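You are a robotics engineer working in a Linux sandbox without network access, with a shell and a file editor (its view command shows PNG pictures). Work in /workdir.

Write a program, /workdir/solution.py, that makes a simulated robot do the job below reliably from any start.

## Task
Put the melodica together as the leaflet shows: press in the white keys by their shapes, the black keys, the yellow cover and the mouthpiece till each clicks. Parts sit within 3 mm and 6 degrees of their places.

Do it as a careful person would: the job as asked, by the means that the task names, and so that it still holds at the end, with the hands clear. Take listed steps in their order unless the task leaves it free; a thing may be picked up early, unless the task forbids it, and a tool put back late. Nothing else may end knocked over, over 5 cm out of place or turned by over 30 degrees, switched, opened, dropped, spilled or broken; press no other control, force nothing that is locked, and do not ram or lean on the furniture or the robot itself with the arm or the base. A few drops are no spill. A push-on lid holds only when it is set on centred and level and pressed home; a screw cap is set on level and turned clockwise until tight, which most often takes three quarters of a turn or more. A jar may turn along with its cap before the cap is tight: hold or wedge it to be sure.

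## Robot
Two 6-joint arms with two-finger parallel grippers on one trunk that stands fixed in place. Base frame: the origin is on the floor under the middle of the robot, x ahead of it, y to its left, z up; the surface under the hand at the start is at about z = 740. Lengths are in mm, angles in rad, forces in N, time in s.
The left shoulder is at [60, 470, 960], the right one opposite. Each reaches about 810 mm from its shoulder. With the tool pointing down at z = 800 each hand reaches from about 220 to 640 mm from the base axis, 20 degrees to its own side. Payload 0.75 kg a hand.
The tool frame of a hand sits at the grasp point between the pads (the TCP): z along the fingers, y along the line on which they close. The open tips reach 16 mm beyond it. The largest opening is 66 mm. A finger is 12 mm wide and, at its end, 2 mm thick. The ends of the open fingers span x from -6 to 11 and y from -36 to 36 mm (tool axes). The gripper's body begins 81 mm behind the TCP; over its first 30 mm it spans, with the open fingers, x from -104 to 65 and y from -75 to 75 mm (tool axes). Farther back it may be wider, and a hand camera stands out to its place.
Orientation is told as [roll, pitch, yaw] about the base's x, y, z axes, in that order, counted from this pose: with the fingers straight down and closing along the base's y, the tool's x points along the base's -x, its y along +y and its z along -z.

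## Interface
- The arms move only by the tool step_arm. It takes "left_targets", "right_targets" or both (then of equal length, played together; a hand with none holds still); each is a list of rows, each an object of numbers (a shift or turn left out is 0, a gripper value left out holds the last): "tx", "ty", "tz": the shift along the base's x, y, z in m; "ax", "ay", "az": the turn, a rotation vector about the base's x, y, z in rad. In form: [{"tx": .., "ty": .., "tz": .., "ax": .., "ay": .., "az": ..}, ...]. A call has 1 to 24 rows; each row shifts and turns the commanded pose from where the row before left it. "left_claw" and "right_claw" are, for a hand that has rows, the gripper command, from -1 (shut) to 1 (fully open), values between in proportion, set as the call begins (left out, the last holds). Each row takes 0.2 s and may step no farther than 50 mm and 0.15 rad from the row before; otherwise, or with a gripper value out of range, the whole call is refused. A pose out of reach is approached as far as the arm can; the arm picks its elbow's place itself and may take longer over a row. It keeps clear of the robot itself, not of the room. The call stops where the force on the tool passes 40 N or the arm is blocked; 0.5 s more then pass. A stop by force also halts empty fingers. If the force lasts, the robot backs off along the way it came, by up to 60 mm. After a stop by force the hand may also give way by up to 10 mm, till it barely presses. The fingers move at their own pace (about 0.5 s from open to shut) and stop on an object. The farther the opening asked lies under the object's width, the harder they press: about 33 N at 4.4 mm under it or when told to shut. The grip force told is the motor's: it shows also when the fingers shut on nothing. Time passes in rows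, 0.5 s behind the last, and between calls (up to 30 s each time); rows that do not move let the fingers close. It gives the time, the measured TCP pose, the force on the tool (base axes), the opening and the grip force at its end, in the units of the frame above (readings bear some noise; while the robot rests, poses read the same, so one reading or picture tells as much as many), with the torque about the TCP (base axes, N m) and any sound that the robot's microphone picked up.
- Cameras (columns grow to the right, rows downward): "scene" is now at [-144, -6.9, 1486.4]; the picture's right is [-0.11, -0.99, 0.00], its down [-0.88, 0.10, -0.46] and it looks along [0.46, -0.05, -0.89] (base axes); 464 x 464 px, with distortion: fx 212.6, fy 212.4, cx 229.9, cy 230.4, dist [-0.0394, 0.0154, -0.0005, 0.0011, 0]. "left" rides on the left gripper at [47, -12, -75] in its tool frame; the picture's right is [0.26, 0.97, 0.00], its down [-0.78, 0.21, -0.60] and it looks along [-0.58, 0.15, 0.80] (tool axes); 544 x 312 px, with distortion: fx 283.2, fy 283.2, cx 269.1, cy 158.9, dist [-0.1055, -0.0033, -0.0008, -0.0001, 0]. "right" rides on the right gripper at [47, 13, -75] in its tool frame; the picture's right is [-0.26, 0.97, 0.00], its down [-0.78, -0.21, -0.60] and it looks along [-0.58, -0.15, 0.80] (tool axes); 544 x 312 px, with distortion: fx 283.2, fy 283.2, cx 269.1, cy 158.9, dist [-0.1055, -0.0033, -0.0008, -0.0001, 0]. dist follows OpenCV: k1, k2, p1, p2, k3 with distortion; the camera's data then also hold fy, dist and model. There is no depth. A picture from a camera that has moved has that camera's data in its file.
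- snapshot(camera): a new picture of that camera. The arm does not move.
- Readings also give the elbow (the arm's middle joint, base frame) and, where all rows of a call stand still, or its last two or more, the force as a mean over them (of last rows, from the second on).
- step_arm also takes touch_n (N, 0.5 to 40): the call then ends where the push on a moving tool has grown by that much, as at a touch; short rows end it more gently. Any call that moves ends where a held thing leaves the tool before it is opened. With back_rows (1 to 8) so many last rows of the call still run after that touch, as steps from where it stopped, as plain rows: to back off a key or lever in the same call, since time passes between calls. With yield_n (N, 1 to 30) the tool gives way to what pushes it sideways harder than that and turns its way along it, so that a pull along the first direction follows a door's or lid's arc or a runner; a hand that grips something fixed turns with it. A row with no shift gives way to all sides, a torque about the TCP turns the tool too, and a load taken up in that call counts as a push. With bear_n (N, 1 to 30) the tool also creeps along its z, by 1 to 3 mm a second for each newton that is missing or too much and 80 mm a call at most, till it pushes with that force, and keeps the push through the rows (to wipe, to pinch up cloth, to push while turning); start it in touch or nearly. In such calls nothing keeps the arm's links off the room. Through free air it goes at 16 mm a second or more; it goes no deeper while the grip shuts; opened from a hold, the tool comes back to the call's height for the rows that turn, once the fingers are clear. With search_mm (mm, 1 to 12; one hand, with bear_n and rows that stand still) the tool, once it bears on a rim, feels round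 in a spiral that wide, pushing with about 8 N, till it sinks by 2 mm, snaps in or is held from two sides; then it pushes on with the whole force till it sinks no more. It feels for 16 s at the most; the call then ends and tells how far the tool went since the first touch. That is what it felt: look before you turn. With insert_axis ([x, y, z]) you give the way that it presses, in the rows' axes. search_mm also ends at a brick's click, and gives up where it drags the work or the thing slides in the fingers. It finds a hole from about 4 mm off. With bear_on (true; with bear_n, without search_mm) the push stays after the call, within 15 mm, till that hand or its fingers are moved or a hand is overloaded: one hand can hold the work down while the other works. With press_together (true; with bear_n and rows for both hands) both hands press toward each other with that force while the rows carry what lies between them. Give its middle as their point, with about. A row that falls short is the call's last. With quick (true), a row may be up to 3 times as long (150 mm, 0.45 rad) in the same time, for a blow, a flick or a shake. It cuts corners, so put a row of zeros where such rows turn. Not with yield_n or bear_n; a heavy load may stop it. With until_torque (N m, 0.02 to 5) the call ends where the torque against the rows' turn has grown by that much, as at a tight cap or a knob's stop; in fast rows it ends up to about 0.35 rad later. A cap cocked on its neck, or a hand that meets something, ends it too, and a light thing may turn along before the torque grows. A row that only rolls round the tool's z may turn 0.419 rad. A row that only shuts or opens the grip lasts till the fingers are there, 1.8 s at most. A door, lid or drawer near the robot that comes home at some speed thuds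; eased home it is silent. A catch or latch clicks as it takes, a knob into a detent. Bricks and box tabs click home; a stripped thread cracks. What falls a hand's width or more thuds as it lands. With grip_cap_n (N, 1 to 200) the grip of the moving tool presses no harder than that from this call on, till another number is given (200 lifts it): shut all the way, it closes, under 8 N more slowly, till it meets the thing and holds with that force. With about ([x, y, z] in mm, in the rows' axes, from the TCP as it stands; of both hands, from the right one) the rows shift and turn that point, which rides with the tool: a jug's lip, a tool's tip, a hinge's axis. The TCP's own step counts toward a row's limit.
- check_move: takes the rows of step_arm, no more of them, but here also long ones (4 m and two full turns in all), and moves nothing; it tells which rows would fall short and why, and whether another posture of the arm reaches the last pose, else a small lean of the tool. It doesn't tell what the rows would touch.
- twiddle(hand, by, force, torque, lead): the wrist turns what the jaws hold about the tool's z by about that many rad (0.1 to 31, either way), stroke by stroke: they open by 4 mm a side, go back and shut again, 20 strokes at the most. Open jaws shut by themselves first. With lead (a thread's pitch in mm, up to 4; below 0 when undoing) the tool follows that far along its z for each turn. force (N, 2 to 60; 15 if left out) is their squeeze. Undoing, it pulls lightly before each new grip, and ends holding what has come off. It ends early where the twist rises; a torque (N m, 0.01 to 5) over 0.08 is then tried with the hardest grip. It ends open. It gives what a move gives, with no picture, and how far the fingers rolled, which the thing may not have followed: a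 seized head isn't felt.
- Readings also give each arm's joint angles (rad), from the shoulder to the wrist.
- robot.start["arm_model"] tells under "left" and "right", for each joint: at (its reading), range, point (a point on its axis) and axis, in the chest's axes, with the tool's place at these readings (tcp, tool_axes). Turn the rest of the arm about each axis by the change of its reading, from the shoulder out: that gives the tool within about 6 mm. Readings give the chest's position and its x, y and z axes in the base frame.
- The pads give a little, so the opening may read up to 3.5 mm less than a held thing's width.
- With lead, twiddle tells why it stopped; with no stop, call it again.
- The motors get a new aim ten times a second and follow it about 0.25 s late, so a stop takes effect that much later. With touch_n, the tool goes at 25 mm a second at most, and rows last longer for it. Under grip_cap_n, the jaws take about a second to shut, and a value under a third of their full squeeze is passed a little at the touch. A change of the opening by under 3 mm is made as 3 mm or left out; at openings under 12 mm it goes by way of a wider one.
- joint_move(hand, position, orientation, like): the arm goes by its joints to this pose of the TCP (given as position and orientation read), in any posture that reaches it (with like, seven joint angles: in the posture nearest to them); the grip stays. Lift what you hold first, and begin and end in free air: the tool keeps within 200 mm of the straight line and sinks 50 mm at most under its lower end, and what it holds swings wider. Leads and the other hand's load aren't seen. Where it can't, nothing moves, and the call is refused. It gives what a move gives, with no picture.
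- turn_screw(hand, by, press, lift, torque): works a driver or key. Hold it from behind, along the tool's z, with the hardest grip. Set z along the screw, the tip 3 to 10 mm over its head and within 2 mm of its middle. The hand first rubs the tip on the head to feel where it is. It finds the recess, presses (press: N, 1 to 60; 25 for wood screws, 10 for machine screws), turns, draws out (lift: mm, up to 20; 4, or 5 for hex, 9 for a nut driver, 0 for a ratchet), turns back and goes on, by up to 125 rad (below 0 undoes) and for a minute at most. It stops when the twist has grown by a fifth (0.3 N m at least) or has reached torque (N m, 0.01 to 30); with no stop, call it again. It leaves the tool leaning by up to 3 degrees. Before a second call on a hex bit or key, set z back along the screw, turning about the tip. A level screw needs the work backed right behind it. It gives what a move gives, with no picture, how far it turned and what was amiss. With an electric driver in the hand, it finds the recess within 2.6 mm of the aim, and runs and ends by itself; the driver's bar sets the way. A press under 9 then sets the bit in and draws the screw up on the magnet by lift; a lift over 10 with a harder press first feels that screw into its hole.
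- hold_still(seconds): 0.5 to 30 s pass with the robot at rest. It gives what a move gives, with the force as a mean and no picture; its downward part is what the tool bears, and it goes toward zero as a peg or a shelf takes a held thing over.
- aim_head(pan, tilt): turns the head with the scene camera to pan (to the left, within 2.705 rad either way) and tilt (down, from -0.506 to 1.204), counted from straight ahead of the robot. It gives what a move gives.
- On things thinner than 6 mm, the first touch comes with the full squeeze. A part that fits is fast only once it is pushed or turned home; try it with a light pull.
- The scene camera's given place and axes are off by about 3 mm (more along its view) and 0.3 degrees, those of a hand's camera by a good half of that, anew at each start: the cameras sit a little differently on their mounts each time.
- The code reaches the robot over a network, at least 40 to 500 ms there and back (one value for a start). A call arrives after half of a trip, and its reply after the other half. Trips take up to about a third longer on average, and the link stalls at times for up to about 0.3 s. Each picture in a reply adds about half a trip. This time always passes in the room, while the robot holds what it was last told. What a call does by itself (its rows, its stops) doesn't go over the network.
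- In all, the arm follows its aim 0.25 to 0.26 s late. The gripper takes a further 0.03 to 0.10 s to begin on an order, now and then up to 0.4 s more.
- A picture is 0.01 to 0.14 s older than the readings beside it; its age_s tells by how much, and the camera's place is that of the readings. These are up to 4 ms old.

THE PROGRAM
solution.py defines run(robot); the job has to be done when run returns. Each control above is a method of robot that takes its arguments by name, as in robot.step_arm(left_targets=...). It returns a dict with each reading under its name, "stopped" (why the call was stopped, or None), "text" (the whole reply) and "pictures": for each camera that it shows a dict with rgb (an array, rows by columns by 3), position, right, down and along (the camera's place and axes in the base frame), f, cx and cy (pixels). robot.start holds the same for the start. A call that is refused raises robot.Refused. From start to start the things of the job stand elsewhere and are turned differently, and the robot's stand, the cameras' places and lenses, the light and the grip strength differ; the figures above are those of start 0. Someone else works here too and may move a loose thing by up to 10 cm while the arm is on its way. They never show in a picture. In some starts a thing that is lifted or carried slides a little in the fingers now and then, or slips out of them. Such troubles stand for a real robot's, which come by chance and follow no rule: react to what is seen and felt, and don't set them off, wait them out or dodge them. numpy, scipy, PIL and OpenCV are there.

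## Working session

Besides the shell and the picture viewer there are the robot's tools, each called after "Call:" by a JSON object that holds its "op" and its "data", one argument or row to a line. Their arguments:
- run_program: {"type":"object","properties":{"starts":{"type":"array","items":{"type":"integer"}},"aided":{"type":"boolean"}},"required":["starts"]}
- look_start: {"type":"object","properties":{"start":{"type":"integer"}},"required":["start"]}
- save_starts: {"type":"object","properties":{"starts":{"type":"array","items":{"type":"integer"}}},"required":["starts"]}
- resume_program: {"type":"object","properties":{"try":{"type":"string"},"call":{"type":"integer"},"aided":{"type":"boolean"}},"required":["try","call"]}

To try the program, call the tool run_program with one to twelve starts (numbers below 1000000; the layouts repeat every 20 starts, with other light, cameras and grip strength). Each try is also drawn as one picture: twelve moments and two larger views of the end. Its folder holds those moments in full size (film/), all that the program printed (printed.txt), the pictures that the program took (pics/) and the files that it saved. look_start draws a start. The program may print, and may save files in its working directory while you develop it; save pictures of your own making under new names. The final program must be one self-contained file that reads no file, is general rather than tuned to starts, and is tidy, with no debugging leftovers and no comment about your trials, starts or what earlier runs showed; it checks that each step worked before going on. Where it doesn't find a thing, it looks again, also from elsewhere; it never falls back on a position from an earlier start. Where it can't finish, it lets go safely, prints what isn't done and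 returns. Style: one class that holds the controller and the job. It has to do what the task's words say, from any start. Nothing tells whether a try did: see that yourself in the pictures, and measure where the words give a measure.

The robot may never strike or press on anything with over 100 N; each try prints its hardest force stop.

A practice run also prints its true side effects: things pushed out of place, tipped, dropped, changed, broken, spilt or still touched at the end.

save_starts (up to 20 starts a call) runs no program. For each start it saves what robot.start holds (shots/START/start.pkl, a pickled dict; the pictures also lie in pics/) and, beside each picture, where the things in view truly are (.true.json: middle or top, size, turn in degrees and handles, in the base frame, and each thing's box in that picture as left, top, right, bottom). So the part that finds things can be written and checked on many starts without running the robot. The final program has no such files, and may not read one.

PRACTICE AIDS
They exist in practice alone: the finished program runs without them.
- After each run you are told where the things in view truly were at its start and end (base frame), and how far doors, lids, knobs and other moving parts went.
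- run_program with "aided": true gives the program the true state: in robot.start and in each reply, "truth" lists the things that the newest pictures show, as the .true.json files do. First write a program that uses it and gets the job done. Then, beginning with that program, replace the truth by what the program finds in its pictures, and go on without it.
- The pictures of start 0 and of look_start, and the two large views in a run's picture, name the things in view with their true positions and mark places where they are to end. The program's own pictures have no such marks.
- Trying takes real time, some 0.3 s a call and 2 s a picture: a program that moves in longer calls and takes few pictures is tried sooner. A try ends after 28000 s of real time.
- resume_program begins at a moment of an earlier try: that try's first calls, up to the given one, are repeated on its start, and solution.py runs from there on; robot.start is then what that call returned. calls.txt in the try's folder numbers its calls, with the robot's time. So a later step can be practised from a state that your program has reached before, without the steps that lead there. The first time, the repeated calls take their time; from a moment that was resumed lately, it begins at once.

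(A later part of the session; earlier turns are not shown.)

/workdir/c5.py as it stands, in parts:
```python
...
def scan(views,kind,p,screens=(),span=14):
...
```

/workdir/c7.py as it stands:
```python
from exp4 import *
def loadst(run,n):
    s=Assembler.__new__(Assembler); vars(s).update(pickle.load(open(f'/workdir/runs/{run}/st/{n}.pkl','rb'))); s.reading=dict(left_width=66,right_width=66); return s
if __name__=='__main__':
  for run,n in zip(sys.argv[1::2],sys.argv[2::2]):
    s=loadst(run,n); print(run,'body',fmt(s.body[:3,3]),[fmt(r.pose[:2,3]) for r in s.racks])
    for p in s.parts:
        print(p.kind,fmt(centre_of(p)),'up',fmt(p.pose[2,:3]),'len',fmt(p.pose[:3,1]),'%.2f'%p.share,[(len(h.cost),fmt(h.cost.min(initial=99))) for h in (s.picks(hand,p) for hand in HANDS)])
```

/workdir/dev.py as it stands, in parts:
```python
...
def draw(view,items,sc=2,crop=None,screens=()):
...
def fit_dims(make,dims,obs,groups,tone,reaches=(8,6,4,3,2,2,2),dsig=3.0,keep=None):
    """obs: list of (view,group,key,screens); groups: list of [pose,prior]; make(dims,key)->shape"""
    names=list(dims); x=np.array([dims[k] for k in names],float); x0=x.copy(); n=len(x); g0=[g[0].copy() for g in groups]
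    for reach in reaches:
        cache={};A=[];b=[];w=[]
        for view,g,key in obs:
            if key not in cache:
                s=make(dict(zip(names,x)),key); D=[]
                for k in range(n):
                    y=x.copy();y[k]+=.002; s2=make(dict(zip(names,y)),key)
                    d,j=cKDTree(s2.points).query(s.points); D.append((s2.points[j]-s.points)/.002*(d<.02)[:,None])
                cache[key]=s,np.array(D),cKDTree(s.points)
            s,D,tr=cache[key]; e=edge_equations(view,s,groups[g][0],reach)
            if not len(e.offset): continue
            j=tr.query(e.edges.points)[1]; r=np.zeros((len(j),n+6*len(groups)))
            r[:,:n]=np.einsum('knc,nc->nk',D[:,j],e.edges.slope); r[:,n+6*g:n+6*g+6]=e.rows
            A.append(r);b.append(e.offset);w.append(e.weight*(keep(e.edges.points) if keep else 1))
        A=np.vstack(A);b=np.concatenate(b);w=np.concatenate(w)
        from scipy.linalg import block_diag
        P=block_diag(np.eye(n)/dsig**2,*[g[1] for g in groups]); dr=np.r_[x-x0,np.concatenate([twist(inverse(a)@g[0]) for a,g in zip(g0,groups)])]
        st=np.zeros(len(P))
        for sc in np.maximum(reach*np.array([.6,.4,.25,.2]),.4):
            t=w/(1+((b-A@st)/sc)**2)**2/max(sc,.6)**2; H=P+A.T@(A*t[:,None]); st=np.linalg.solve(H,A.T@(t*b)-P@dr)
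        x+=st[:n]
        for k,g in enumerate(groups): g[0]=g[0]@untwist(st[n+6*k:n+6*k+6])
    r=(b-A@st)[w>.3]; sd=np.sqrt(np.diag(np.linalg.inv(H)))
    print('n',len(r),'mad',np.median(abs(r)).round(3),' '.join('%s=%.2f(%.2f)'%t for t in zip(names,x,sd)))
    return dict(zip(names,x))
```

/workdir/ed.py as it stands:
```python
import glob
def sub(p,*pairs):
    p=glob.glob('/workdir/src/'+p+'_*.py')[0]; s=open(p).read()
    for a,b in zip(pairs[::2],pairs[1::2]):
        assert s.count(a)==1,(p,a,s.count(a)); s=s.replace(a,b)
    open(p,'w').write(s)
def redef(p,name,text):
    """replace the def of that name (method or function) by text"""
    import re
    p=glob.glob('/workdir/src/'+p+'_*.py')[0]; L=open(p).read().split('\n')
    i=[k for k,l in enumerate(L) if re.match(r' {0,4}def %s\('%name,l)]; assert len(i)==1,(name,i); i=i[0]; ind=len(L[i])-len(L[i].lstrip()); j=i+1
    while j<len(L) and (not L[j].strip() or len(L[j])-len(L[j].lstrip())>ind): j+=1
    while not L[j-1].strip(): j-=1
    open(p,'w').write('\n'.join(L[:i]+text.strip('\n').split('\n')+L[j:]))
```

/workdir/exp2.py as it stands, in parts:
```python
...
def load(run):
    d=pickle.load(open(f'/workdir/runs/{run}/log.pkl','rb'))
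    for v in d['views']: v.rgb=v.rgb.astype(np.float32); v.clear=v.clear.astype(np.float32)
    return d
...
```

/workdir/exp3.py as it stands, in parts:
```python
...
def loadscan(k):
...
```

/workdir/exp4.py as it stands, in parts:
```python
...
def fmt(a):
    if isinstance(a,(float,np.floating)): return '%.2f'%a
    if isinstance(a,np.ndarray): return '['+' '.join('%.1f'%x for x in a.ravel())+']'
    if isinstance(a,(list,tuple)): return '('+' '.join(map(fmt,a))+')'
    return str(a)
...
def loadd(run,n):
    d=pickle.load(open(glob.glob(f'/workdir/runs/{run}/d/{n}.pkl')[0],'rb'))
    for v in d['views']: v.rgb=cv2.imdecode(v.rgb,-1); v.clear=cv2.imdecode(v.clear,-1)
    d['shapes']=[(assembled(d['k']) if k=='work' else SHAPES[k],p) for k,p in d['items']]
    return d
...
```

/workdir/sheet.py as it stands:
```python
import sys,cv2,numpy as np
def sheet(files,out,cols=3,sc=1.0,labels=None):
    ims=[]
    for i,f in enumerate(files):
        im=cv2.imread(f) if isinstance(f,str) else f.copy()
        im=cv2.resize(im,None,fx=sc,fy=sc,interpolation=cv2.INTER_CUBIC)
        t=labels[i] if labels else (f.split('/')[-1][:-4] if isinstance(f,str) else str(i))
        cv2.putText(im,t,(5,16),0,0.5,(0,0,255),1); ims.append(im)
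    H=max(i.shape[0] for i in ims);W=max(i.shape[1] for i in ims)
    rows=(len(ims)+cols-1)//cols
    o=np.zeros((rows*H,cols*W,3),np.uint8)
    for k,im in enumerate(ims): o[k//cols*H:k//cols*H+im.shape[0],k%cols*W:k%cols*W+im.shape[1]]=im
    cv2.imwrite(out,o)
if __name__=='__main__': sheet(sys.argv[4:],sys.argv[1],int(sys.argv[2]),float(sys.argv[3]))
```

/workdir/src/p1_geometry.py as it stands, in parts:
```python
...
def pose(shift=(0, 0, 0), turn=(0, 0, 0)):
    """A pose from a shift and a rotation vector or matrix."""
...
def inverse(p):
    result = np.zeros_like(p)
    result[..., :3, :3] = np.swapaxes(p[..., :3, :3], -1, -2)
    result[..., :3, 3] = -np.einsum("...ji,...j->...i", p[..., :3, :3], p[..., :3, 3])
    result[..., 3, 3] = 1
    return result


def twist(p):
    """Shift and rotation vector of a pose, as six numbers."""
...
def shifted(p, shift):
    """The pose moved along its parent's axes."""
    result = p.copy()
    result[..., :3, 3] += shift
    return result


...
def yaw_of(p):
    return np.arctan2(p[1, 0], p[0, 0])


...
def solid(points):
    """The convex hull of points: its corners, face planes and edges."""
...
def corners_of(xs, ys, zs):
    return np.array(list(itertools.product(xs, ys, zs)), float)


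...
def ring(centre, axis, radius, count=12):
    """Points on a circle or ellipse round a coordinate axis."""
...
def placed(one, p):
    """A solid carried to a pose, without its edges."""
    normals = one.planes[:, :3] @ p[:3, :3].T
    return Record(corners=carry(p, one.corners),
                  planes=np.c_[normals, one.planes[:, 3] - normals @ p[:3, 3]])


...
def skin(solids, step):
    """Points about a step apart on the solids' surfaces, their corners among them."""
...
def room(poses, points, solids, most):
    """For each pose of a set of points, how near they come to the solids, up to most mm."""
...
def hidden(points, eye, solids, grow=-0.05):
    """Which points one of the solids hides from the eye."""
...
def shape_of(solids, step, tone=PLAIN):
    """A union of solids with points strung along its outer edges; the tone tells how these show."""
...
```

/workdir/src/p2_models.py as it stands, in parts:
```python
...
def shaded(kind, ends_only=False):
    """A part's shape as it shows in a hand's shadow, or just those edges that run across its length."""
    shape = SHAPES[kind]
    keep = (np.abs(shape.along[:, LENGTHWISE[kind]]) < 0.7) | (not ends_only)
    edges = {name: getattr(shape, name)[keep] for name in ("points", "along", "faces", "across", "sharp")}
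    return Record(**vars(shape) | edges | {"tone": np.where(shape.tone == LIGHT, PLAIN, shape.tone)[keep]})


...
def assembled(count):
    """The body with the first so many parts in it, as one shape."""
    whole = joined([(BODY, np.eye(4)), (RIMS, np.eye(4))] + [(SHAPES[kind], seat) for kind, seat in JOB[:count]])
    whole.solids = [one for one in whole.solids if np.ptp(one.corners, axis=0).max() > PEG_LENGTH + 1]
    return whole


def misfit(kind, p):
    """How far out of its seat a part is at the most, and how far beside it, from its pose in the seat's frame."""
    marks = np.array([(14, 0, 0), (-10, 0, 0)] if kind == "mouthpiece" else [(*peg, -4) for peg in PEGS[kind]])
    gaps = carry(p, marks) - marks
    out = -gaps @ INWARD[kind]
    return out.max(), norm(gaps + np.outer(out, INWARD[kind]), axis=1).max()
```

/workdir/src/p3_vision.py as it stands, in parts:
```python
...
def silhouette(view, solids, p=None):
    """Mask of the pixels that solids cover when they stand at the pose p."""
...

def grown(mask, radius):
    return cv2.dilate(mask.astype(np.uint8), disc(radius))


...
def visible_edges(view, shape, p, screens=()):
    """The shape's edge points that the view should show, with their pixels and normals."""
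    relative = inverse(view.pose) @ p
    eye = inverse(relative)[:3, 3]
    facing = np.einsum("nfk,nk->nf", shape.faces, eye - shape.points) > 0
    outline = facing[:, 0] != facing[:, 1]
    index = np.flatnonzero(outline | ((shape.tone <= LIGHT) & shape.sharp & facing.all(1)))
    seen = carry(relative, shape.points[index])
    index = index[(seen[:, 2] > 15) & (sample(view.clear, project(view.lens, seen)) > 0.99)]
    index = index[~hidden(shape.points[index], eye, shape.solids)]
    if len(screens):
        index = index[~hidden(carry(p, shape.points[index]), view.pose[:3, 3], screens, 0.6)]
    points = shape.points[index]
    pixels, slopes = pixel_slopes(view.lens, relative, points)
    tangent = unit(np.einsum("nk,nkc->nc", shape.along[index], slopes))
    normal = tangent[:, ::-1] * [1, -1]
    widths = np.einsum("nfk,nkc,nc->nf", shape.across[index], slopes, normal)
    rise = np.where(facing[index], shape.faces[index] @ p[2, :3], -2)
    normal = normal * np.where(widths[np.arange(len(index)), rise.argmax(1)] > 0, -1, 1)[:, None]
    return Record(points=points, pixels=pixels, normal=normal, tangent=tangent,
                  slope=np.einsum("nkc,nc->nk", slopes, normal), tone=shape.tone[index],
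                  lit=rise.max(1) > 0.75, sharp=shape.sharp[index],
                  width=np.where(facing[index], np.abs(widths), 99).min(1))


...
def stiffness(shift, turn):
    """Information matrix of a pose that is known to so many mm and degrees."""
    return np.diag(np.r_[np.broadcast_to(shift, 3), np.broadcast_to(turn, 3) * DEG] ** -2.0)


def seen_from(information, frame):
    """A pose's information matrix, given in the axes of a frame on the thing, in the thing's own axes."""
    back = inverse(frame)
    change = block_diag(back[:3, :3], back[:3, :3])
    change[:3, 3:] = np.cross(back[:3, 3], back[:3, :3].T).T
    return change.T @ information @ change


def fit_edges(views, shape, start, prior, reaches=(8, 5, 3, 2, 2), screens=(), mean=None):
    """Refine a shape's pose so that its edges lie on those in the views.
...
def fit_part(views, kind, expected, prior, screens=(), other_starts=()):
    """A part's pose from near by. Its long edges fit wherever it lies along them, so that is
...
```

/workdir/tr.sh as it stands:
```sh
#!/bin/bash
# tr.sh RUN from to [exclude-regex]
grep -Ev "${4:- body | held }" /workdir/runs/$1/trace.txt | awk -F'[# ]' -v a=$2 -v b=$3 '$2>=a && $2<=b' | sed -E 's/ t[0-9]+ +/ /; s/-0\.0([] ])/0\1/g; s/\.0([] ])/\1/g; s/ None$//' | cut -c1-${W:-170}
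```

View /workdir/v/a.png

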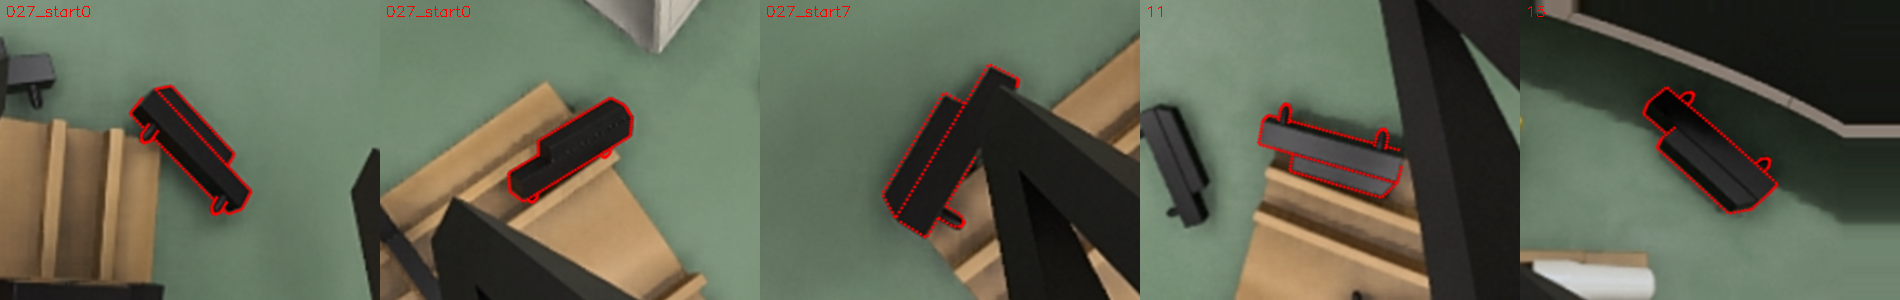

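```bash
cd /workdir && cat > drift.py <<'E'
import sys,re,glob,numpy as np,collections
np.set_printoptions(precision=1,suppress=True)
for r in sorted(glob.glob('/workdir/runs/%s*/trace.txt'%sys.argv[1])):
    S=collections.defaultdict(list); L=[l.split() for l in open(r)]; since=[]
    for i,w in enumerate(L):
        if w[2]=='body':
            v=np.array([float(x.strip('[]')) for x in w[4:10]])[[0,1,5]]
            nxt=L[i+1][2] if i+1<len(L) else ''
            key='hover' if 'MARK' in since else 'press' if 'inspect' in since else 'release' if nxt=='inspect' else 'push' if 'push' in since else 'line'
            S[key].append(v); since=[]
        else: since.append(w[2])
    print(r.split('/')[-2],*['%s n%d %s max%.0f'%(k,len(v),np.sum(v,0),np.abs(v).max()) for k,v in sorted(S.items())])
E
python drift.py 027; ./tr.sh 027_start1 753 759;./tr.sh 027_start1 840 847 " body "; ./tr.sh 027_start7 664 669; grep -h about runs/027_start[17]/trace.txt | cut -c1-200; ./tr.sh 027_start1 1012 1030 xx
```

```text
027_start0 hover n15 [ 2.  -0.6 -0.1] max1 line n39 [-1.7  1.   0.5] max1 press n9 [-2.1 -3.2  0.1] max1 push n15 [ 10.2 -12.2  -0.2] max2 release n15 [ 6.7 -7.8  0.3] max4
027_start1 hover n19 [-0.7  0.1  0.8] max3 line n54 [-0.8  1.   1. ] max1 press n12 [ 1.6 -2.7 -0.9] max1 push n18 [-1.4 -7.2  0.5] max2 release n18 [-0.2 -8.3  0.1] max2
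027_start3 hover n21 [-1.6 -1.4  0.7] max1 line n47 [-4.  -1.8  0.2] max2 press n10 [ 1.  -0.4 -0.5] max1 push n23 [  1.5 -14.2   0.5] max3 release n19 [ 0.6 -4.8  0.4] max2
027_start7 hover n16 [ 2.1 -2.2  0.2] max1 line n48 [ 0.6  1.6 -0.2] max1 press n11 [-5.7 -3.7 -0.3] max3 push n16 [  5.6 -10.7   0.7] max3 release n16 [ 6.2 -5.2 -0.5] max2
#753 inspect 0.72 96 -0.79 0.14 [0 0 -0.8 0 0 -0.3]
#753 MARK 14 cpu 118.64
#753 PICK black left [434.4 199.6 742.4] [1 0 0.1] 11.13 ([0.9 9 10.5] [-1 0 0]) ([0 -24 13.3] [0 0.5 -0.9])
#756 take left 0.00 110 0.18 [15.4 0 0 0 0 0]
#758 SETBACK the part is not where it was
#758 MARK 14 cpu 119.55
#841 held left 0.51 86 10.80 [0.1 -0.1 -0.1 0.1 0.3 -0.1]
#845 take right 0.47 71 2.10 [-0.9 -2.6 3.8 -0.2 -1.3 -1.6]
#847 SETBACK the part is not where it was
#847 MARK 15 cpu 133.48
#847 CHAIN left 7.83 ([-0.3 7.3 10.7] [-1 0 0]) ([0 -15.8 13.3] [0 0.9 -0.5])
#664 inspect 0.68 112 1.16 0.54 [-0.1 0.2 -0.1 3 0 -0.6]
#664 MARK 12 cpu 101.15
#664 PICK black right [272.5 -501.3 762.1] [0.6 -0.2 0.8] 8.94 ([0 -24 13.3] [0 0.7 -0.7])
#667 take right 0.00 109 1.11 [0 0 0 0 0 0]
#669 SETBACK the part is not where it was
#669 MARK 12 cpu 102.01
#770 t1179 about [434.4 199.6 755.0] (mouthpiece [307.5 290.0 756.4] 0.89) (black [338.8 221.8 745.2] 0.79) (black [519.2 208.0 743.9] 0.75)
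#681 t1019 about [272.5 -501.3 755.1]
#1014 body 0.69 [-0.4 2.6 0.2 0.1 0 0.4] ((0.00 0) (0.69 987)) [0.2 0.1 0.3 -0.1 0 0]
#1014 held left 0.80 139 18.07 [0 -0.1 -0.3 0 -0.3 -0.3]
#1014 off (21.41 45.80) [-21.4 14.7 43.3 -0.1 0.6 0]
#1017 body 0.70 [0 0.1 0 0 0 0] ((0.00 0) (0.70 986)) [0.2 0.2 0.3 -0.1 0 0]
#1017 held left 0.63 137 16.70 [0 0 -0.1 0 -0.2 0]
#1017 off (22.54 1.50) [-22.5 -1.4 -0.1 -0.1 0.4 -0.3]
#1021 line 22.54 1.50 19.50
#1022 line 18.18 1.49 19.50
#1023 line 20.87 1.78 19.50
#1024 line 19.53 0.11 14.03
#1026 body 0.82 [0.2 -1.3 0.2 -0.1 0.1 0.1] ((0.91 14)) [0 0 0 0 0 0]
#1026 held left 0.83 55 11.96 [0.6 -0.1 -0.8 0 1.7 -0.1]
#1026 off (14.09 1.58) [-14.1 1.1 0.7 0.1 -1.2 0.7]
#1026 line 14.09 1.58 19.50
#1028 body 0.00 [0 0 0 0 0 0] ((0.00 0)) [0 0 0 0 0 0]
#1028 SETBACK the body is not where it was
#1030 MARK 18 cpu 174.45
```

```bash
cd /workdir && cat > c10.py <<'E'
from c7 import *
def first(k):
    for f in sorted(glob.glob(f'/workdir/runs/*_start{k}/scan.pkl'))[::-1]:
        r=f.split('/')[-2]; ns=[int(os.path.basename(x)[:-4]) for x in glob.glob(f'/workdir/runs/{r}/st/*.pkl')]
        if ns: return loadst(r,min(ns))
        return loadscan(k)[0]
if __name__=='__main__':
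  for k in range(20):
    s=first(k)
    if s is None: continue
    s.parts=[]; sol=[placed(o,r.pose) for r in s.racks for o in r.shape.solids]+sum(s.stands.values(),[])+s.fixtures
    def free(d): 
        g=np.arange(0,80,2.); r=room(np.array([s.body@pose(x*np.array(d)) for x in g]),skin(BODY.solids,6),sol,5); return g[np.argmax(np.r_[r[:-1]<0,True])]
    mp=room(np.array([s.body@shifted(SOCKET,(-o,0,0)) for o in (0,10,22)]),SHAPES['mouthpiece'].points,sol,20)
    print(k,'free -x %d +x %d -y %d +y %d'%tuple(free(d) for d in ((-1,0,0),(1,0,0),(0,-1,0),(0,1,0))),'mp room',fmt(mp),len(s.racks),fmt(s.body[:2,3]),'%.0f'%(yaw_of(s.body)/DEG))
E
python c10.py
```

```text
0 free -x 78 +x 20 -y 78 +y 78 mp room [20.0 20.0 20.0] 2 [429.5 -63.6] -94
1 free -x 78 +x 58 -y 78 +y 78 mp room [20.0 20.0 20.0] 2 [449.9 -14.3] -90
2 free -x 78 +x 70 -y 78 +y 70 mp room [20.0 20.0 20.0] 2 [504.8 -18.2] -90
3 free -x 78 +x 56 -y 66 +y 42 mp room [20.0 20.0 20.0] 2 [463.7 -24.4] -91
4 free -x 74 +x 78 -y 62 +y 46 mp room [20.0 20.0 11.1] 2 [403.8 -98.2] 80
5 free -x 78 +x 78 -y 78 +y 52 mp room [20.0 20.0 20.0] 2 [418.0 67.3] 96
6 free -x 78 +x 38 -y 78 +y 64 mp room [20.0 20.0 20.0] 2 [460.5 -29.9] 89
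7 free -x 42 +x 78 -y 34 +y 78 mp room [20.0 20.0 20.0] 2 [502.6 -25.0] -91
9 free -x 78 +x 70 -y 38 +y 78 mp room [20.0 20.0 20.0] 2 [456.4 -14.7] -89
10 free -x 68 +x 36 -y 78 +y 34 mp room [20.0 20.0 12.7] 2 [487.1 -47.1] -106
11 free -x 78 +x 78 -y 78 +y 30 mp room [20.0 20.0 11.0] 2 [411.1 -108.4] 90
14 free -x 78 +x 46 -y 56 +y 78 mp room [20.0 20.0 20.0] 2 [402.3 -114.7] -90
15 free -x 18 +x 78 -y 78 +y 78 mp room [1.2 0.4 0.5] 2 [411.5 68.9] -96
17 free -x 78 +x 78 -y 40 +y 78 mp room [20.0 20.0 17.2] 2 [406.3 -16.5] -90
18 free -x 48 +x 78 -y 78 +y 44 mp room [7.8 7.2 6.4] 2 [421.6 -48.1] 84
```

```bash
cd /workdir && cat > c11.py <<'E'
from exp4 import *
def cases(pref):
    for r in sorted(glob.glob('/workdir/runs/%s*/trace.txt'%pref)):
        for l in open(r):
            w=l.split()
            if w[2]=='inspect': yield r.split('/')[-2],int(w[0][1:])
if __name__=='__main__':
  for run,n in cases(sys.argv[1]):
    d=loadd(run,n); kind,seat=JOB[d['k']]; loose=np.abs(INWARD[kind])>0
    prior = stiffness(np.where(loose, 4, 0.3), np.where(np.arange(3) == LENGTHWISE[kind], 0.3, 2))
    scr=[placed(o,d['body']) for o in assembled(d['k']).solids]
    F=[fit_edges(d['views'],shaded(kind),d['body']@shifted(seat,-o*INWARD[kind]),prior,(5,3,2),scr) for o in (0,3,6,9)]
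    O=[misfit(kind,inverse(d['body']@seat)@f.pose)[0] for f in F]; i=np.argmax([f.share for f in F])
    sec=max([f.share for f,o in zip(F,O) if abs(o-O[i])>2],default=0)
    if F[i].share-sec<0.2 or F[i].share<0.6: print(run,n,kind,*['%.1f:%.2f/%d'%(o,f.share,f.count) for o,f in zip(O,F)])
E
python c11.py 027
```

```text
027_start0 570 black -1.6:0.57/102 5.3:0.68/140 4.9:0.62/140 4.8:0.63/132
027_start0 632 black 0.4:0.56/103 3.8:0.67/103 7.8:0.62/107 12.0:0.54/148
027_start0 645 black 0.6:0.70/104 0.7:0.70/104 3.9:0.53/110 4.0:0.43/112
027_start0 704 black 0.5:0.74/111 0.5:0.75/111 6.9:0.66/118 7.0:0.65/118
027_start1 545 black -0.7:0.74/107 -0.6:0.71/107 2.1:0.57/112 2.1:0.56/114
027_start1 608 black -0.9:0.54/114 -0.7:0.52/103 7.7:0.58/133 12.2:0.44/159
027_start1 621 black 0.1:0.50/110 1.8:0.50/144 7.9:0.55/152 12.1:0.47/156
027_start1 634 black 0.8:0.45/107 0.0:0.60/104 8.5:0.52/152 8.6:0.52/152
027_start1 690 black 1.4:0.62/107 1.6:0.61/119 8.5:0.39/148 13.3:0.46/141
027_start1 816 black 3.3:0.68/113 3.3:0.69/113 3.4:0.68/113 13.8:0.54/164
027_start1 887 black -0.8:0.59/91 6.3:0.78/113 6.3:0.78/113 6.4:0.79/112
027_start1 897 black 0.6:0.76/112 5.1:0.69/117 5.2:0.70/118 5.2:0.69/118
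027_start1 998 cover 1.6:0.76/308 1.7:0.77/308 5.8:0.65/303 5.8:0.65/303
027_start3 258 L -0.4:0.96/202 -0.3:0.96/202 1.8:0.78/237 11.5:0.51/298
027_start3 641 black -0.2:0.72/110 -0.2:0.70/112 3.3:0.63/129 11.7:0.31/170
027_start3 674 black 0.5:0.63/97 5.6:0.60/120 8.5:0.55/134 8.7:0.52/139
027_start3 715 black 0.6:0.65/109 0.7:0.65/109 5.2:0.57/116 5.3:0.57/115
027_start3 975 black 0.0:0.76/97 4.3:0.87/105 4.3:0.87/105 6.1:0.45/111
027_start7 273 R 3.9:0.88/292 3.9:0.88/292 3.9:0.89/290 8.2:0.75/284
027_start7 654 black 0.6:0.46/95 3.6:0.58/118 7.2:0.60/125 7.4:0.61/124
027_start7 732 black 4.3:0.73/114 4.3:0.72/115 4.4:0.72/114 11.1:0.57/122
027_start7 841 black 0.6:0.67/116 0.6:0.67/115 5.0:0.53/128 12.4:0.53/145
027_start7 897 black 0.7:0.71/97 0.6:0.72/102 3.6:0.59/112 3.4:0.50/116
027_start7 941 black 4.4:0.86/101 4.4:0.86/102 4.4:0.86/102 7.5:0.67/102
```

```bash
cd /workdir && cat > cr.py <<'E'
from exp4 import *
# cr.py RUN:N ... crops round the part: raw and overlay
ims=[];lab=[]; sc=float(os.environ.get('SC',2.2))
for a in sys.argv[1:]:
    run,n=a.split(':'); d=loadd(run,n); sh,p=d['shapes'][0]
    for v in d['views'][-2:]:
        e=visible_edges(v,sh,p).pixels; c=(e.min(0)+e.max(0))/2 if len(e) else np.array([272,156]); z=min(sc,330/(np.ptp(e,axis=0).max()+30)) if len(e) else 1
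        for it in ([],[(sh,p)])[int(os.environ.get('NORAW',0)):]: ims.append(cv2.getRectSubPix(draw(v,it,z),(340,340),tuple(map(float,np.round(c*z))))); lab.append(n+v.hand[0])
sheet(ims,'v/a.png',int(os.environ.get('C',4)),1,lab)
E
python cr.py 027_start1:608 027_start7:654 027_start1:845 027_start1:841
```

```text
(no output)
```

View /workdir/v/a.png

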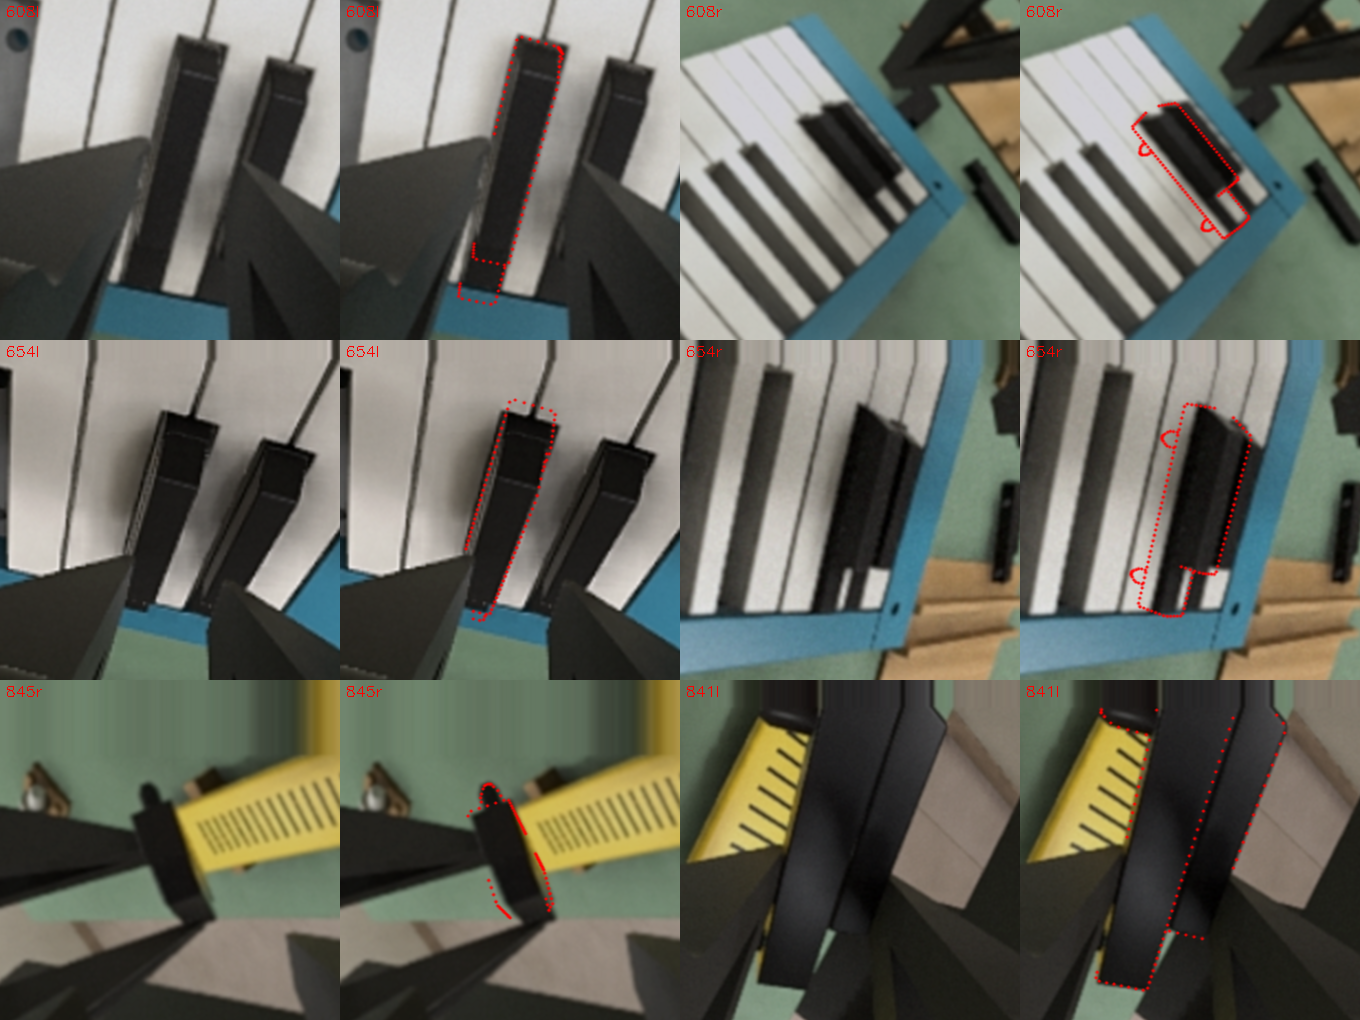

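```bash
cd /workdir && W=70 ./tr.sh 027_start7 775 830 | cut -d' ' -f2- | paste - - - -; echo;  W=70 ./tr.sh 027_start1 560 608 | cut -d' ' -f2- | paste - - - -; grep CHAIN runs/027_start7/trace.txt | awk -F'[# ]' '$2>745&&$2<800' | tail -1
```

```text
off (40.95 3.51) [-1 -3.2 40.3 -1.7 0.1 -0.3]	off (17.44 0.80) [0.4 -0.7 17.4 -0.1 -0.2 -0.1]	line 17.44 0.80 11.94	line 11.57 0.96 7.50
off (8.43 1.51) [0.3 -1.5 8.1 0.8 -0.1 -0.3]	line 8.43 1.51 14.50	line 15.31 1.52 14.50	line 13.83 0.68 8.33
off (11.38 1.55) [-0.9 1.1 11 1 0.2 -0.1]	line 11.38 1.55 14.50	line 14.30 1.56 14.50	line 14.40 0.93 8.90
line 11.18 0.83 7.50	line 11.13 1.47 14.50	line 13.92 0.57 8.42	off (11.49 1.41) [-1 0.9 11.1 1 0.3 0]
line 11.49 1.41 14.50	line 13.46 0.42 7.96	line 11.31 1.11 14.50	line 13.04 1.11 14.50
line 14.73 0.55 9.23	line 12.57 1.61 14.50	off (17.47 2.53) [-2.3 0.5 17.3 -0.5 -0.1 0.4]	line 17.47 2.53 14.50
line 15.41 0.80 9.91	line 10.84 0.63 7.50	off (8.29 1.41) [-0.1 -1.5 8 0.7 0.1 -0.3]	line 8.29 1.41 14.50
line 15.10 0.47 9.60	line 12.32 1.30 14.50	off (16.02 0.93) [0.4 -0.7 15.6 -1 -0.4 -0.2]	line 16.02 0.93 10.52
line 11.60 0.95 7.50	off (8.70 1.32) [-0.1 -1.3 8.5 0.6 0.1 -0.1]	line 8.70 1.32 14.50	line 14.63 0.37 9.13
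off (8.75 0.70) [-0.1 -0.7 8.8 0 -0.1 -0.1]	push 7 0 [0 -0.2 -3.2]	push 12 0 [-0.3 0.1 -3.2]	off (5.85 1.48) [-0.2 -1.5 5.8 0 -0.1 -0.2]

off (42.94 0.29) [0.3 0 42.9 0.1 -0.1 0.1]	off (17.96 0.96) [0.5 -0.9 17.4 1.4 -0.1 -0.1]	line 17.96 0.96 12.46	line 12.71 1.24 14.50
line 13.37 0.35 7.87	line 10.86 0.65 7.50	off (10.41 2.42) [0.6 2.3 9.9 1.2 -0.3 0.1]	line 10.41 2.42 14.50
off (12.20 1.53) [0.4 -1 10.2 -5.1 -0.1 1.2]	line 12.20 1.53 14.50	line 14.86 1.11 14.50	line 17.14 0.80 11.64
line 12.35 0.86 7.50	off (14.22 1.51) [0.9 -0.6 12.5 4 0.1 -1.3]	line 14.22 1.51 14.50	line 13.86 0.87 8.36
off (12.99 2.21) [1.2 1.6 12.6 1 -0.3 -0.5]	line 12.99 2.21 14.50	line 12.97 0.83 7.50	line 12.13 0.97 14.50
line 14.40 0.31 8.90	off (12.62 0.89) [0.6 -0.3 11.2 3.3 0 -0.6]	line 12.62 0.89 7.50	off (12.54 1.37) [0.4 0.8 11.7 2.1 0.2 -1.4]
line 12.54 1.37 14.50	off (12.94 1.04) [0.5 -0.8 12.8 -0.3 -0.2 0.3]	line 12.94 1.04 7.50	off (7.23 0.46) [0.1 0 6.4 -2.2 0 -0.7]
push 7 0 [-1.3 -2 -4.3]	off (1.75 0.91) [-0.4 -0.5 1.7 -0.2 0.6 -0.8]	push 12 1 [-0.8 -0.8 -2]	inspect 0.58 133 7.65 0.62 [0.6 0 7.6 -0.2 0.2 0.2]
#771 t1154 CHAIN right 3.72 ([-0.1 -14.8 11.6] [0.0 0.7 -0.7])
```

```bash
cd /workdir && cat > bias.py <<'E'
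import sys,re,glob,numpy as np,collections
np.set_printoptions(precision=2,suppress=True,linewidth=200)
S=collections.defaultdict(list); St=collections.defaultdict(list)
for r in sorted(glob.glob('/workdir/runs/%s*/trace.txt'%sys.argv[1])):
    for l in open(r):
        w=l.split()
        if w[2]=='MARK': k=int(w[3]); kind='white' if k<10 else 'black' if k<17 else 'cover' if k==17 else 'mp'
        if w[2]=='off':
            v=np.array([float(x.strip('[]()')) for x in w[3:11]])
            if v[0]<7.5: S[kind].append(v[2:])
for k,v in S.items(): print(k,len(v),np.mean(v,0),np.std(v,0))
print(np.array(S['black'])[:,1])
E
python bias.py 027
```

```text
white 43 [-0.02 -0.18  4.94 -0.03 -0.43 -0.1 ] [0.15 0.26 1.29 0.44 0.49 0.18]
black 28 [-0.28 -0.58  4.23  0.51  0.21 -0.12] [0.52 0.63 1.2  1.16 0.38 0.27]
cover 3 [ 0.07 -0.07  4.67  0.03 -0.1   0.17] [0.21 0.09 1.74 0.25 0.08 0.09]
mp 1 [ 1.6  0.5  0.8  0.7 -0.2  0. ] [0. 0. 0. 0. 0. 0.]
[-1.8 -1.6 -0.4 -0.  -0.  -0.2 -0.6 -0.  -0.5 -0.5  0.7 -1.4 -1.1 -0.7 -0.7 -0.3 -0.3 -1.2  0.4 -1.3 -0.  -0.2 -1.5 -0.  -0.8 -1.5 -0.5 -0.2]
```

```bash
cd /workdir && cat > /tmp/e.py <<'E'
from ed import *
sub('p3','''    index = index[~hidden(shape.points[index], eye, shape.solids)]
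''','''    behind = (shape.tone[index] == DARK)[:, None] * (shape.points[index] - eye)
    index = index[~hidden(shape.points[index] + behind, eye, shape.solids)]
''','''"""The shape's edge points that the view should show, with their pixels and normals."""''','''"""The shape's edge points that the view should show, with their pixels and normals; dark on dark does not."""''',
'''def grown(mask''','''def without(view, solids):
    """The view with these solids masked, too."""
    return Record(**vars(view) | {"clear": view.clear * (1 - grown(silhouette(view, solids), 2))})


def grown(mask''')
E
PYTHONPATH=. python /tmp/e.py; cat > c12.py <<'E'
from exp4 import *
def inhole(pref,lo=10,hi=17):
    for r in sorted(glob.glob('/workdir/runs/%s*/trace.txt'%pref)):
        for l in open(r):
            w=l.split()
            if w[2]=='MARK': k=int(w[3])
            if w[2]=='off' and lo<=k<hi and float(w[3][1:])<7.5: yield r.split('/')[-2],int(w[0][1:])
def darks(d): return [placed(o,d['body']@seat) for kind,seat in JOB[:d['k']] if kind=='black' for o in SHAPES[kind].solids[1:2]]
if __name__=='__main__':
  R=[]
  for run,n in inhole(sys.argv[1]):
    d=loadd(run,n); kind,seat=JOB[d['k']]; p=d['items'][0][1]; tip=d['tools'][d['views'][-2].hand]@pose(TIP)
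    prior = seen_from(stiffness((2, 0.15, 1), (0.4, 3, 0.4)), inverse(p) @ tip)
    scr=[placed(o,d['body']) for o in assembled(d['k']).solids]
    f=fit_part([without(v,darks(d)) for v in d['views']],kind,p,prior,scr); t=twist(inverse(d['body']@seat)@f.pose)*U; R.append(t)
    if abs(t[1])>.9 or abs(t[0])>.7: print(run,n,'%.2f %d %.1f'%(f.share,f.count,f.lead),fmt(t))
  print(np.mean(R,0),np.std(R,0))
E
python c12.py 027; sed -i "s/    scr=\[placed/    from c12 import darks; d['views']=[without(v,darks(d)*(kind=='black')) for v in d['views']]\n    scr=[placed/" c11.py; python c11.py 027 | grep black
```

```text
027_start0 563 0.62 72 6.2 [0.0 -2.0 5.1 -2.8 0.7 -0.2]
027_start0 566 0.90 55 7.8 [-0.4 -1.3 5.1 1.0 0.3 -0.5]
027_start1 662 0.74 68 17.9 [-2.3 0.2 7.3 5.6 0.5 0.3]
027_start1 674 0.87 73 9.6 [-0.9 0.2 2.0 2.1 1.0 -0.3]
027_start1 738 0.82 75 6.9 [-0.4 -1.4 4.4 -0.5 -0.1 -0.1]
027_start1 812 0.86 78 7.2 [-0.8 -1.1 3.1 1.6 0.3 -0.1]
027_start3 699 0.87 66 8.0 [0.5 -1.2 3.7 2.3 0.3 -0.3]
027_start3 765 0.99 73 6.5 [-0.9 0.4 4.1 0.1 0.4 -0.1]
027_start3 824 0.98 72 6.1 [-0.7 -1.3 4.7 -0.5 1.0 -0.0]
027_start7 601 0.87 50 5.9 [-0.5 -1.7 1.7 0.2 0.1 0.4]
027_start7 728 0.99 81 7.6 [-0.8 -0.8 4.5 0.5 0.5 0.0]
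027_start7 827 0.96 59 12.8 [-0.2 -1.5 5.9 -0.0 -0.0 -0.2]
[-0.29 -0.54  4.31  0.53  0.25 -0.14] [0.52 0.66 1.29 1.46 0.4  0.26]
027_start0 570 black -1.9:0.67/86 5.3:0.73/128 5.1:0.67/129 5.0:0.64/129
027_start0 704 black 0.6:0.81/97 0.6:0.81/97 7.0:0.71/103 7.0:0.72/103
027_start1 545 black -0.4:0.75/94 -0.4:0.76/93 2.0:0.58/100 2.0:0.59/102
027_start1 608 black -0.8:0.70/70 -0.4:0.69/70 1.6:0.70/71 2.1:0.62/73
027_start1 690 black 1.1:0.70/92 1.1:0.69/106 8.4:0.41/130 12.9:0.51/122
027_start1 816 black 3.3:0.68/108 3.3:0.68/108 3.4:0.68/108 13.8:0.53/130
027_start1 887 black -0.8:0.60/89 6.3:0.79/110 6.3:0.80/110 6.4:0.80/109
027_start1 897 black 0.6:0.85/102 4.5:0.56/105 5.3:0.76/108 5.3:0.75/108
027_start3 641 black -0.3:0.77/97 -0.2:0.77/97 3.3:0.65/117 11.4:0.41/135
027_start3 715 black 0.6:0.72/99 0.7:0.72/99 5.2:0.62/105 5.2:0.62/105
027_start3 975 black -0.0:0.80/89 4.3:0.89/97 4.3:0.89/98 4.3:0.88/99
027_start7 732 black 4.3:0.72/110 4.4:0.72/110 4.4:0.72/110 11.1:0.54/119
027_start7 841 black 0.6:0.75/99 0.7:0.75/100 4.2:0.57/108 12.5:0.62/128
```

```bash
cd /workdir && cat > c13.py <<'E'
from c12 import *
ims=[];lab=[]
for a in sys.argv[1:]:
    run,n=a.split(':'); d=loadd(run,n); kind,seat=JOB[d['k']]; p=d['items'][0][1]; sh=SHAPES[kind]
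    scr=[placed(o,d['body']) for o in assembled(d['k']).solids]
    for v in d['views'][-2:]:
        v=without(v,darks(d)); e=visible_edges(v,sh,p,scr).pixels; c=(e.min(0)+e.max(0))/2; z=min(5,430/(np.ptp(e,axis=0).max()+30))
        ims.append(cv2.getRectSubPix(draw(v,[(sh,p)],z,None,scr),(440,440),tuple(map(float,np.round(c*z))))); lab.append(n+v.hand[0])
sheet(ims,'v/a.png',4,1,lab)
E
python c13.py 027_start7:827 027_start7:601 027_start1:738 027_start0:563
```

```text
(no output)
```

View /workdir/v/a.png

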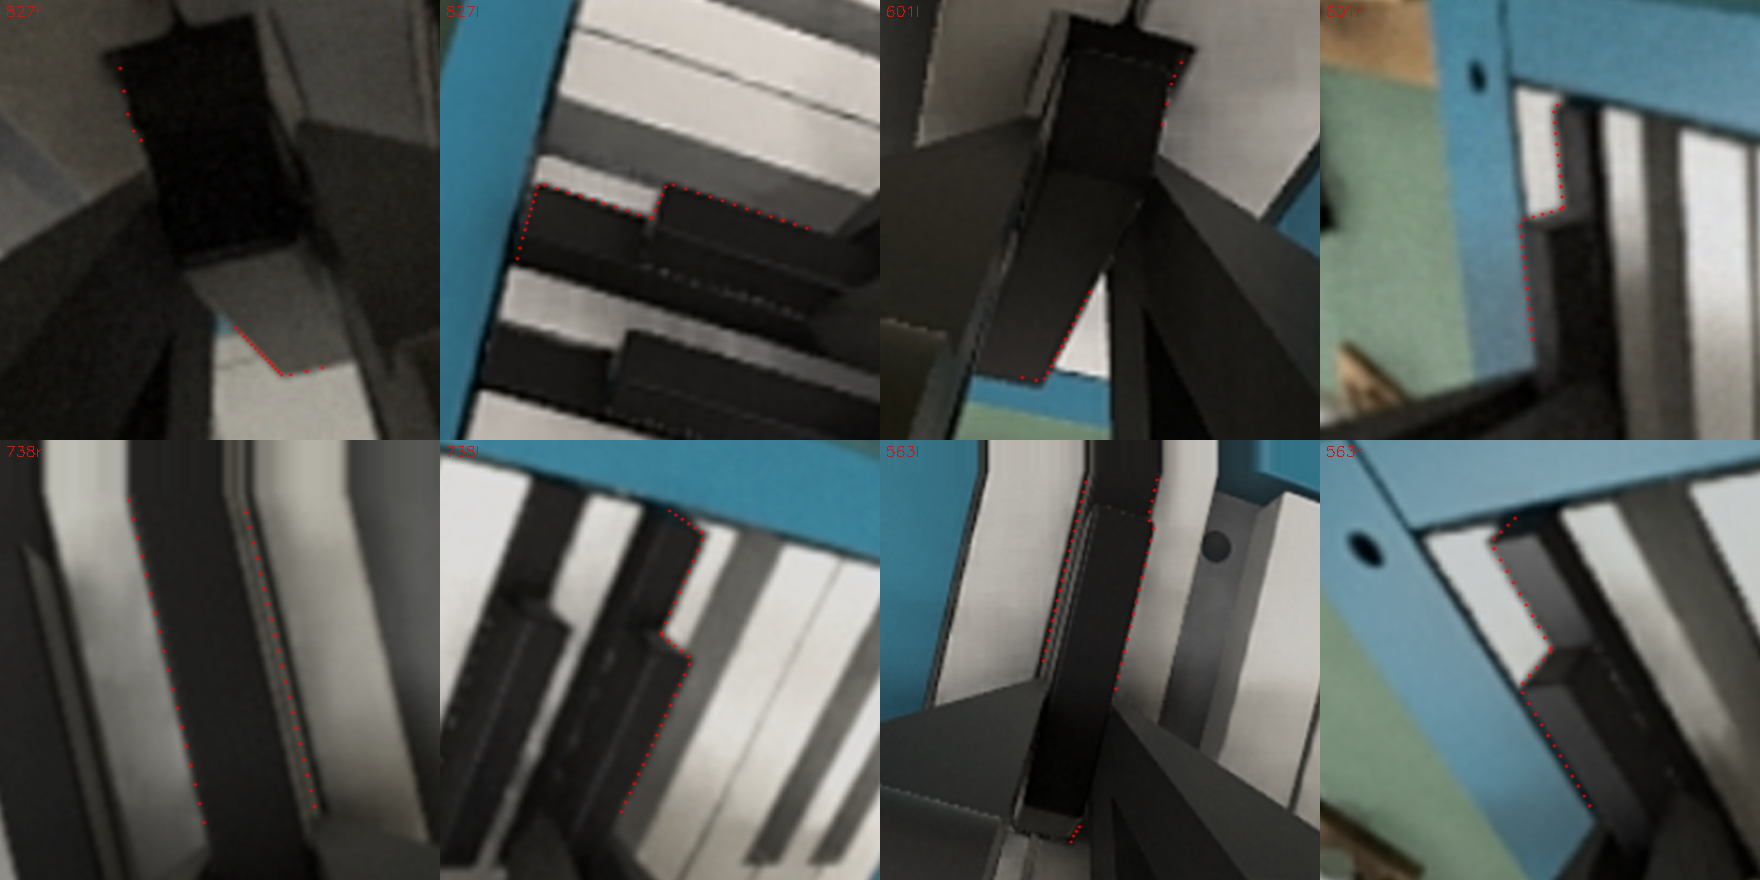

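```bash
cd /workdir && sed -n 41,50p dev.py; sed -i 's/e=edge_equations(view,s,groups\[g\]\[0\],reach)/e=edge_equations(view,s,groups[g][0],reach,getattr(view,"scr",()))/' dev.py; cat > c14.py <<'E'
from c12 import *
from c11 import cases
def make(D,key):
    ridge=np.vstack([corners_of((-D['rw'],D['rw']),(D['rf'],D['rr']),[D['bh']]),corners_of((-D['tw'],D['tw']),(D['tf'],D['tr']),[D['h']])])
    pegs=[solid(np.vstack([ring((0,y,z),2,r) for z,r in ((0,2.5),(-6.5,2.5),(-9,1))])) for y in (D['p0'],D['p1'])]
    return shape_of([box((-D['w'],D['w']),(D['y0'],D['y1']),(0,D['bh'])),solid(ridge)]+pegs,1.8,DARK)
D=dict(rw=4.3,tw=4.29,rf=-32.9,rr=16,tf=-27.8,tr=15.9,bh=12,h=21,w=4.9,y0=-33,y1=33,p0=-22.1,p1=24)
for mode in ('free','both'):
  obs=[];G=[]; fixed=set(inhole('027'))|set(cases('027'))
  for f in sorted(glob.glob('runs/027*/d/*.pkl')):
    run,n=f.split('/')[1],int(f.split('/')[-1][:-4]); 
    d=pickle.load(open(f,'rb'))
    if not d['items'] or d['items'][0][0]!='black' or len(d['views'])>2: continue
    if (run,n) in fixed and mode=='free': continue
    d=loadd(run,n); kind,seat=JOB[d['k']]; p=d['items'][0][1]; t=twist(inverse(d['body']@seat)@p)
    if (run,n) in fixed:
        if t[2]>7: continue
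        G.append([d['body']@seat@pose((0,0,t[2])),stiffness((.15,.15,1),(1,.5,.15))])
    else:
        if len(d['views'])==2 and t[2]<16: continue
        G.append([p,stiffness(1,1)])
    for v in d['views']:
        v=without(v,darks(d)); v.scr=[placed(o,d['body']) for o in assembled(d['k']).solids] if len(d['views'])==2 else (); obs.append((v,len(G)-1,0))
  print(mode,len(G)); print(fit_dims(make,D,obs,G,DARK,(4,3,2,2,2)))
E
python c14.py
```

```text
        x+=st[:n]
        for k,g in enumerate(groups): g[0]=g[0]@untwist(st[n+6*k:n+6*k+6])
    r=(b-A@st)[w>.3]; sd=np.sqrt(np.diag(np.linalg.inv(H)))
    print('n',len(r),'mad',np.median(abs(r)).round(3),' '.join('%s=%.2f(%.2f)'%t for t in zip(names,x,sd)))
    return dict(zip(names,x))
free 188
n 16219 mad 0.186 rw=4.26(0.04) tw=4.23(0.02) rf=-32.63(0.11) rr=15.53(0.10) tf=-27.85(0.09) tr=15.37(0.09) bh=11.77(0.02) h=20.58(0.02) w=4.52(0.01) y0=-32.92(0.08) y1=32.64(0.08) p0=-22.04(0.08) p1=23.95(0.09)
{'rw': np.float64(4.2623982220156815), 'tw': np.float64(4.2264597092822145), 'rf': np.float64(-32.629683234492234), 'rr': np.float64(15.529016523075628), 'tf': np.float64(-27.8475217691789), 'tr': np.float64(15.372654476077745), 'bh': np.float64(11.773350435890894), 'h': np.float64(20.577776883892597), 'w': np.float64(4.51937888149937), 'y0': np.float64(-32.92285145279257), 'y1': np.float64(32.641827734918884), 'p0': np.float64(-22.04178529575014), 'p1': np.float64(23.94749350188695)}
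both 261
n 22520 mad 0.19 rw=4.37(0.03) tw=4.33(0.02) rf=-32.46(0.06) rr=15.43(0.06) tf=-27.73(0.04) tr=15.33(0.04) bh=11.82(0.02) h=20.56(0.02) w=4.53(0.01) y0=-32.89(0.03) y1=32.69(0.03) p0=-21.98(0.04) p1=23.97(0.04)
{'rw': np.float64(4.370645588280543), 'tw': np.float64(4.331159019439123), 'rf': np.float64(-32.463111863071205), 'rr': np.float64(15.433638587454912), 'tf': np.float64(-27.726908296061055), 'tr': np.float64(15.331153459788046), 'bh': np.float64(11.81940976541741), 'h': np.float64(20.557641053435717), 'w': np.float64(4.529574540800615), 'y0': np.float64(-32.8946237631803), 'y1': np.float64(32.69401734025559), 'p0': np.float64(-21.982739515083445), 'p1': np.float64(23.97493649756181)}
```

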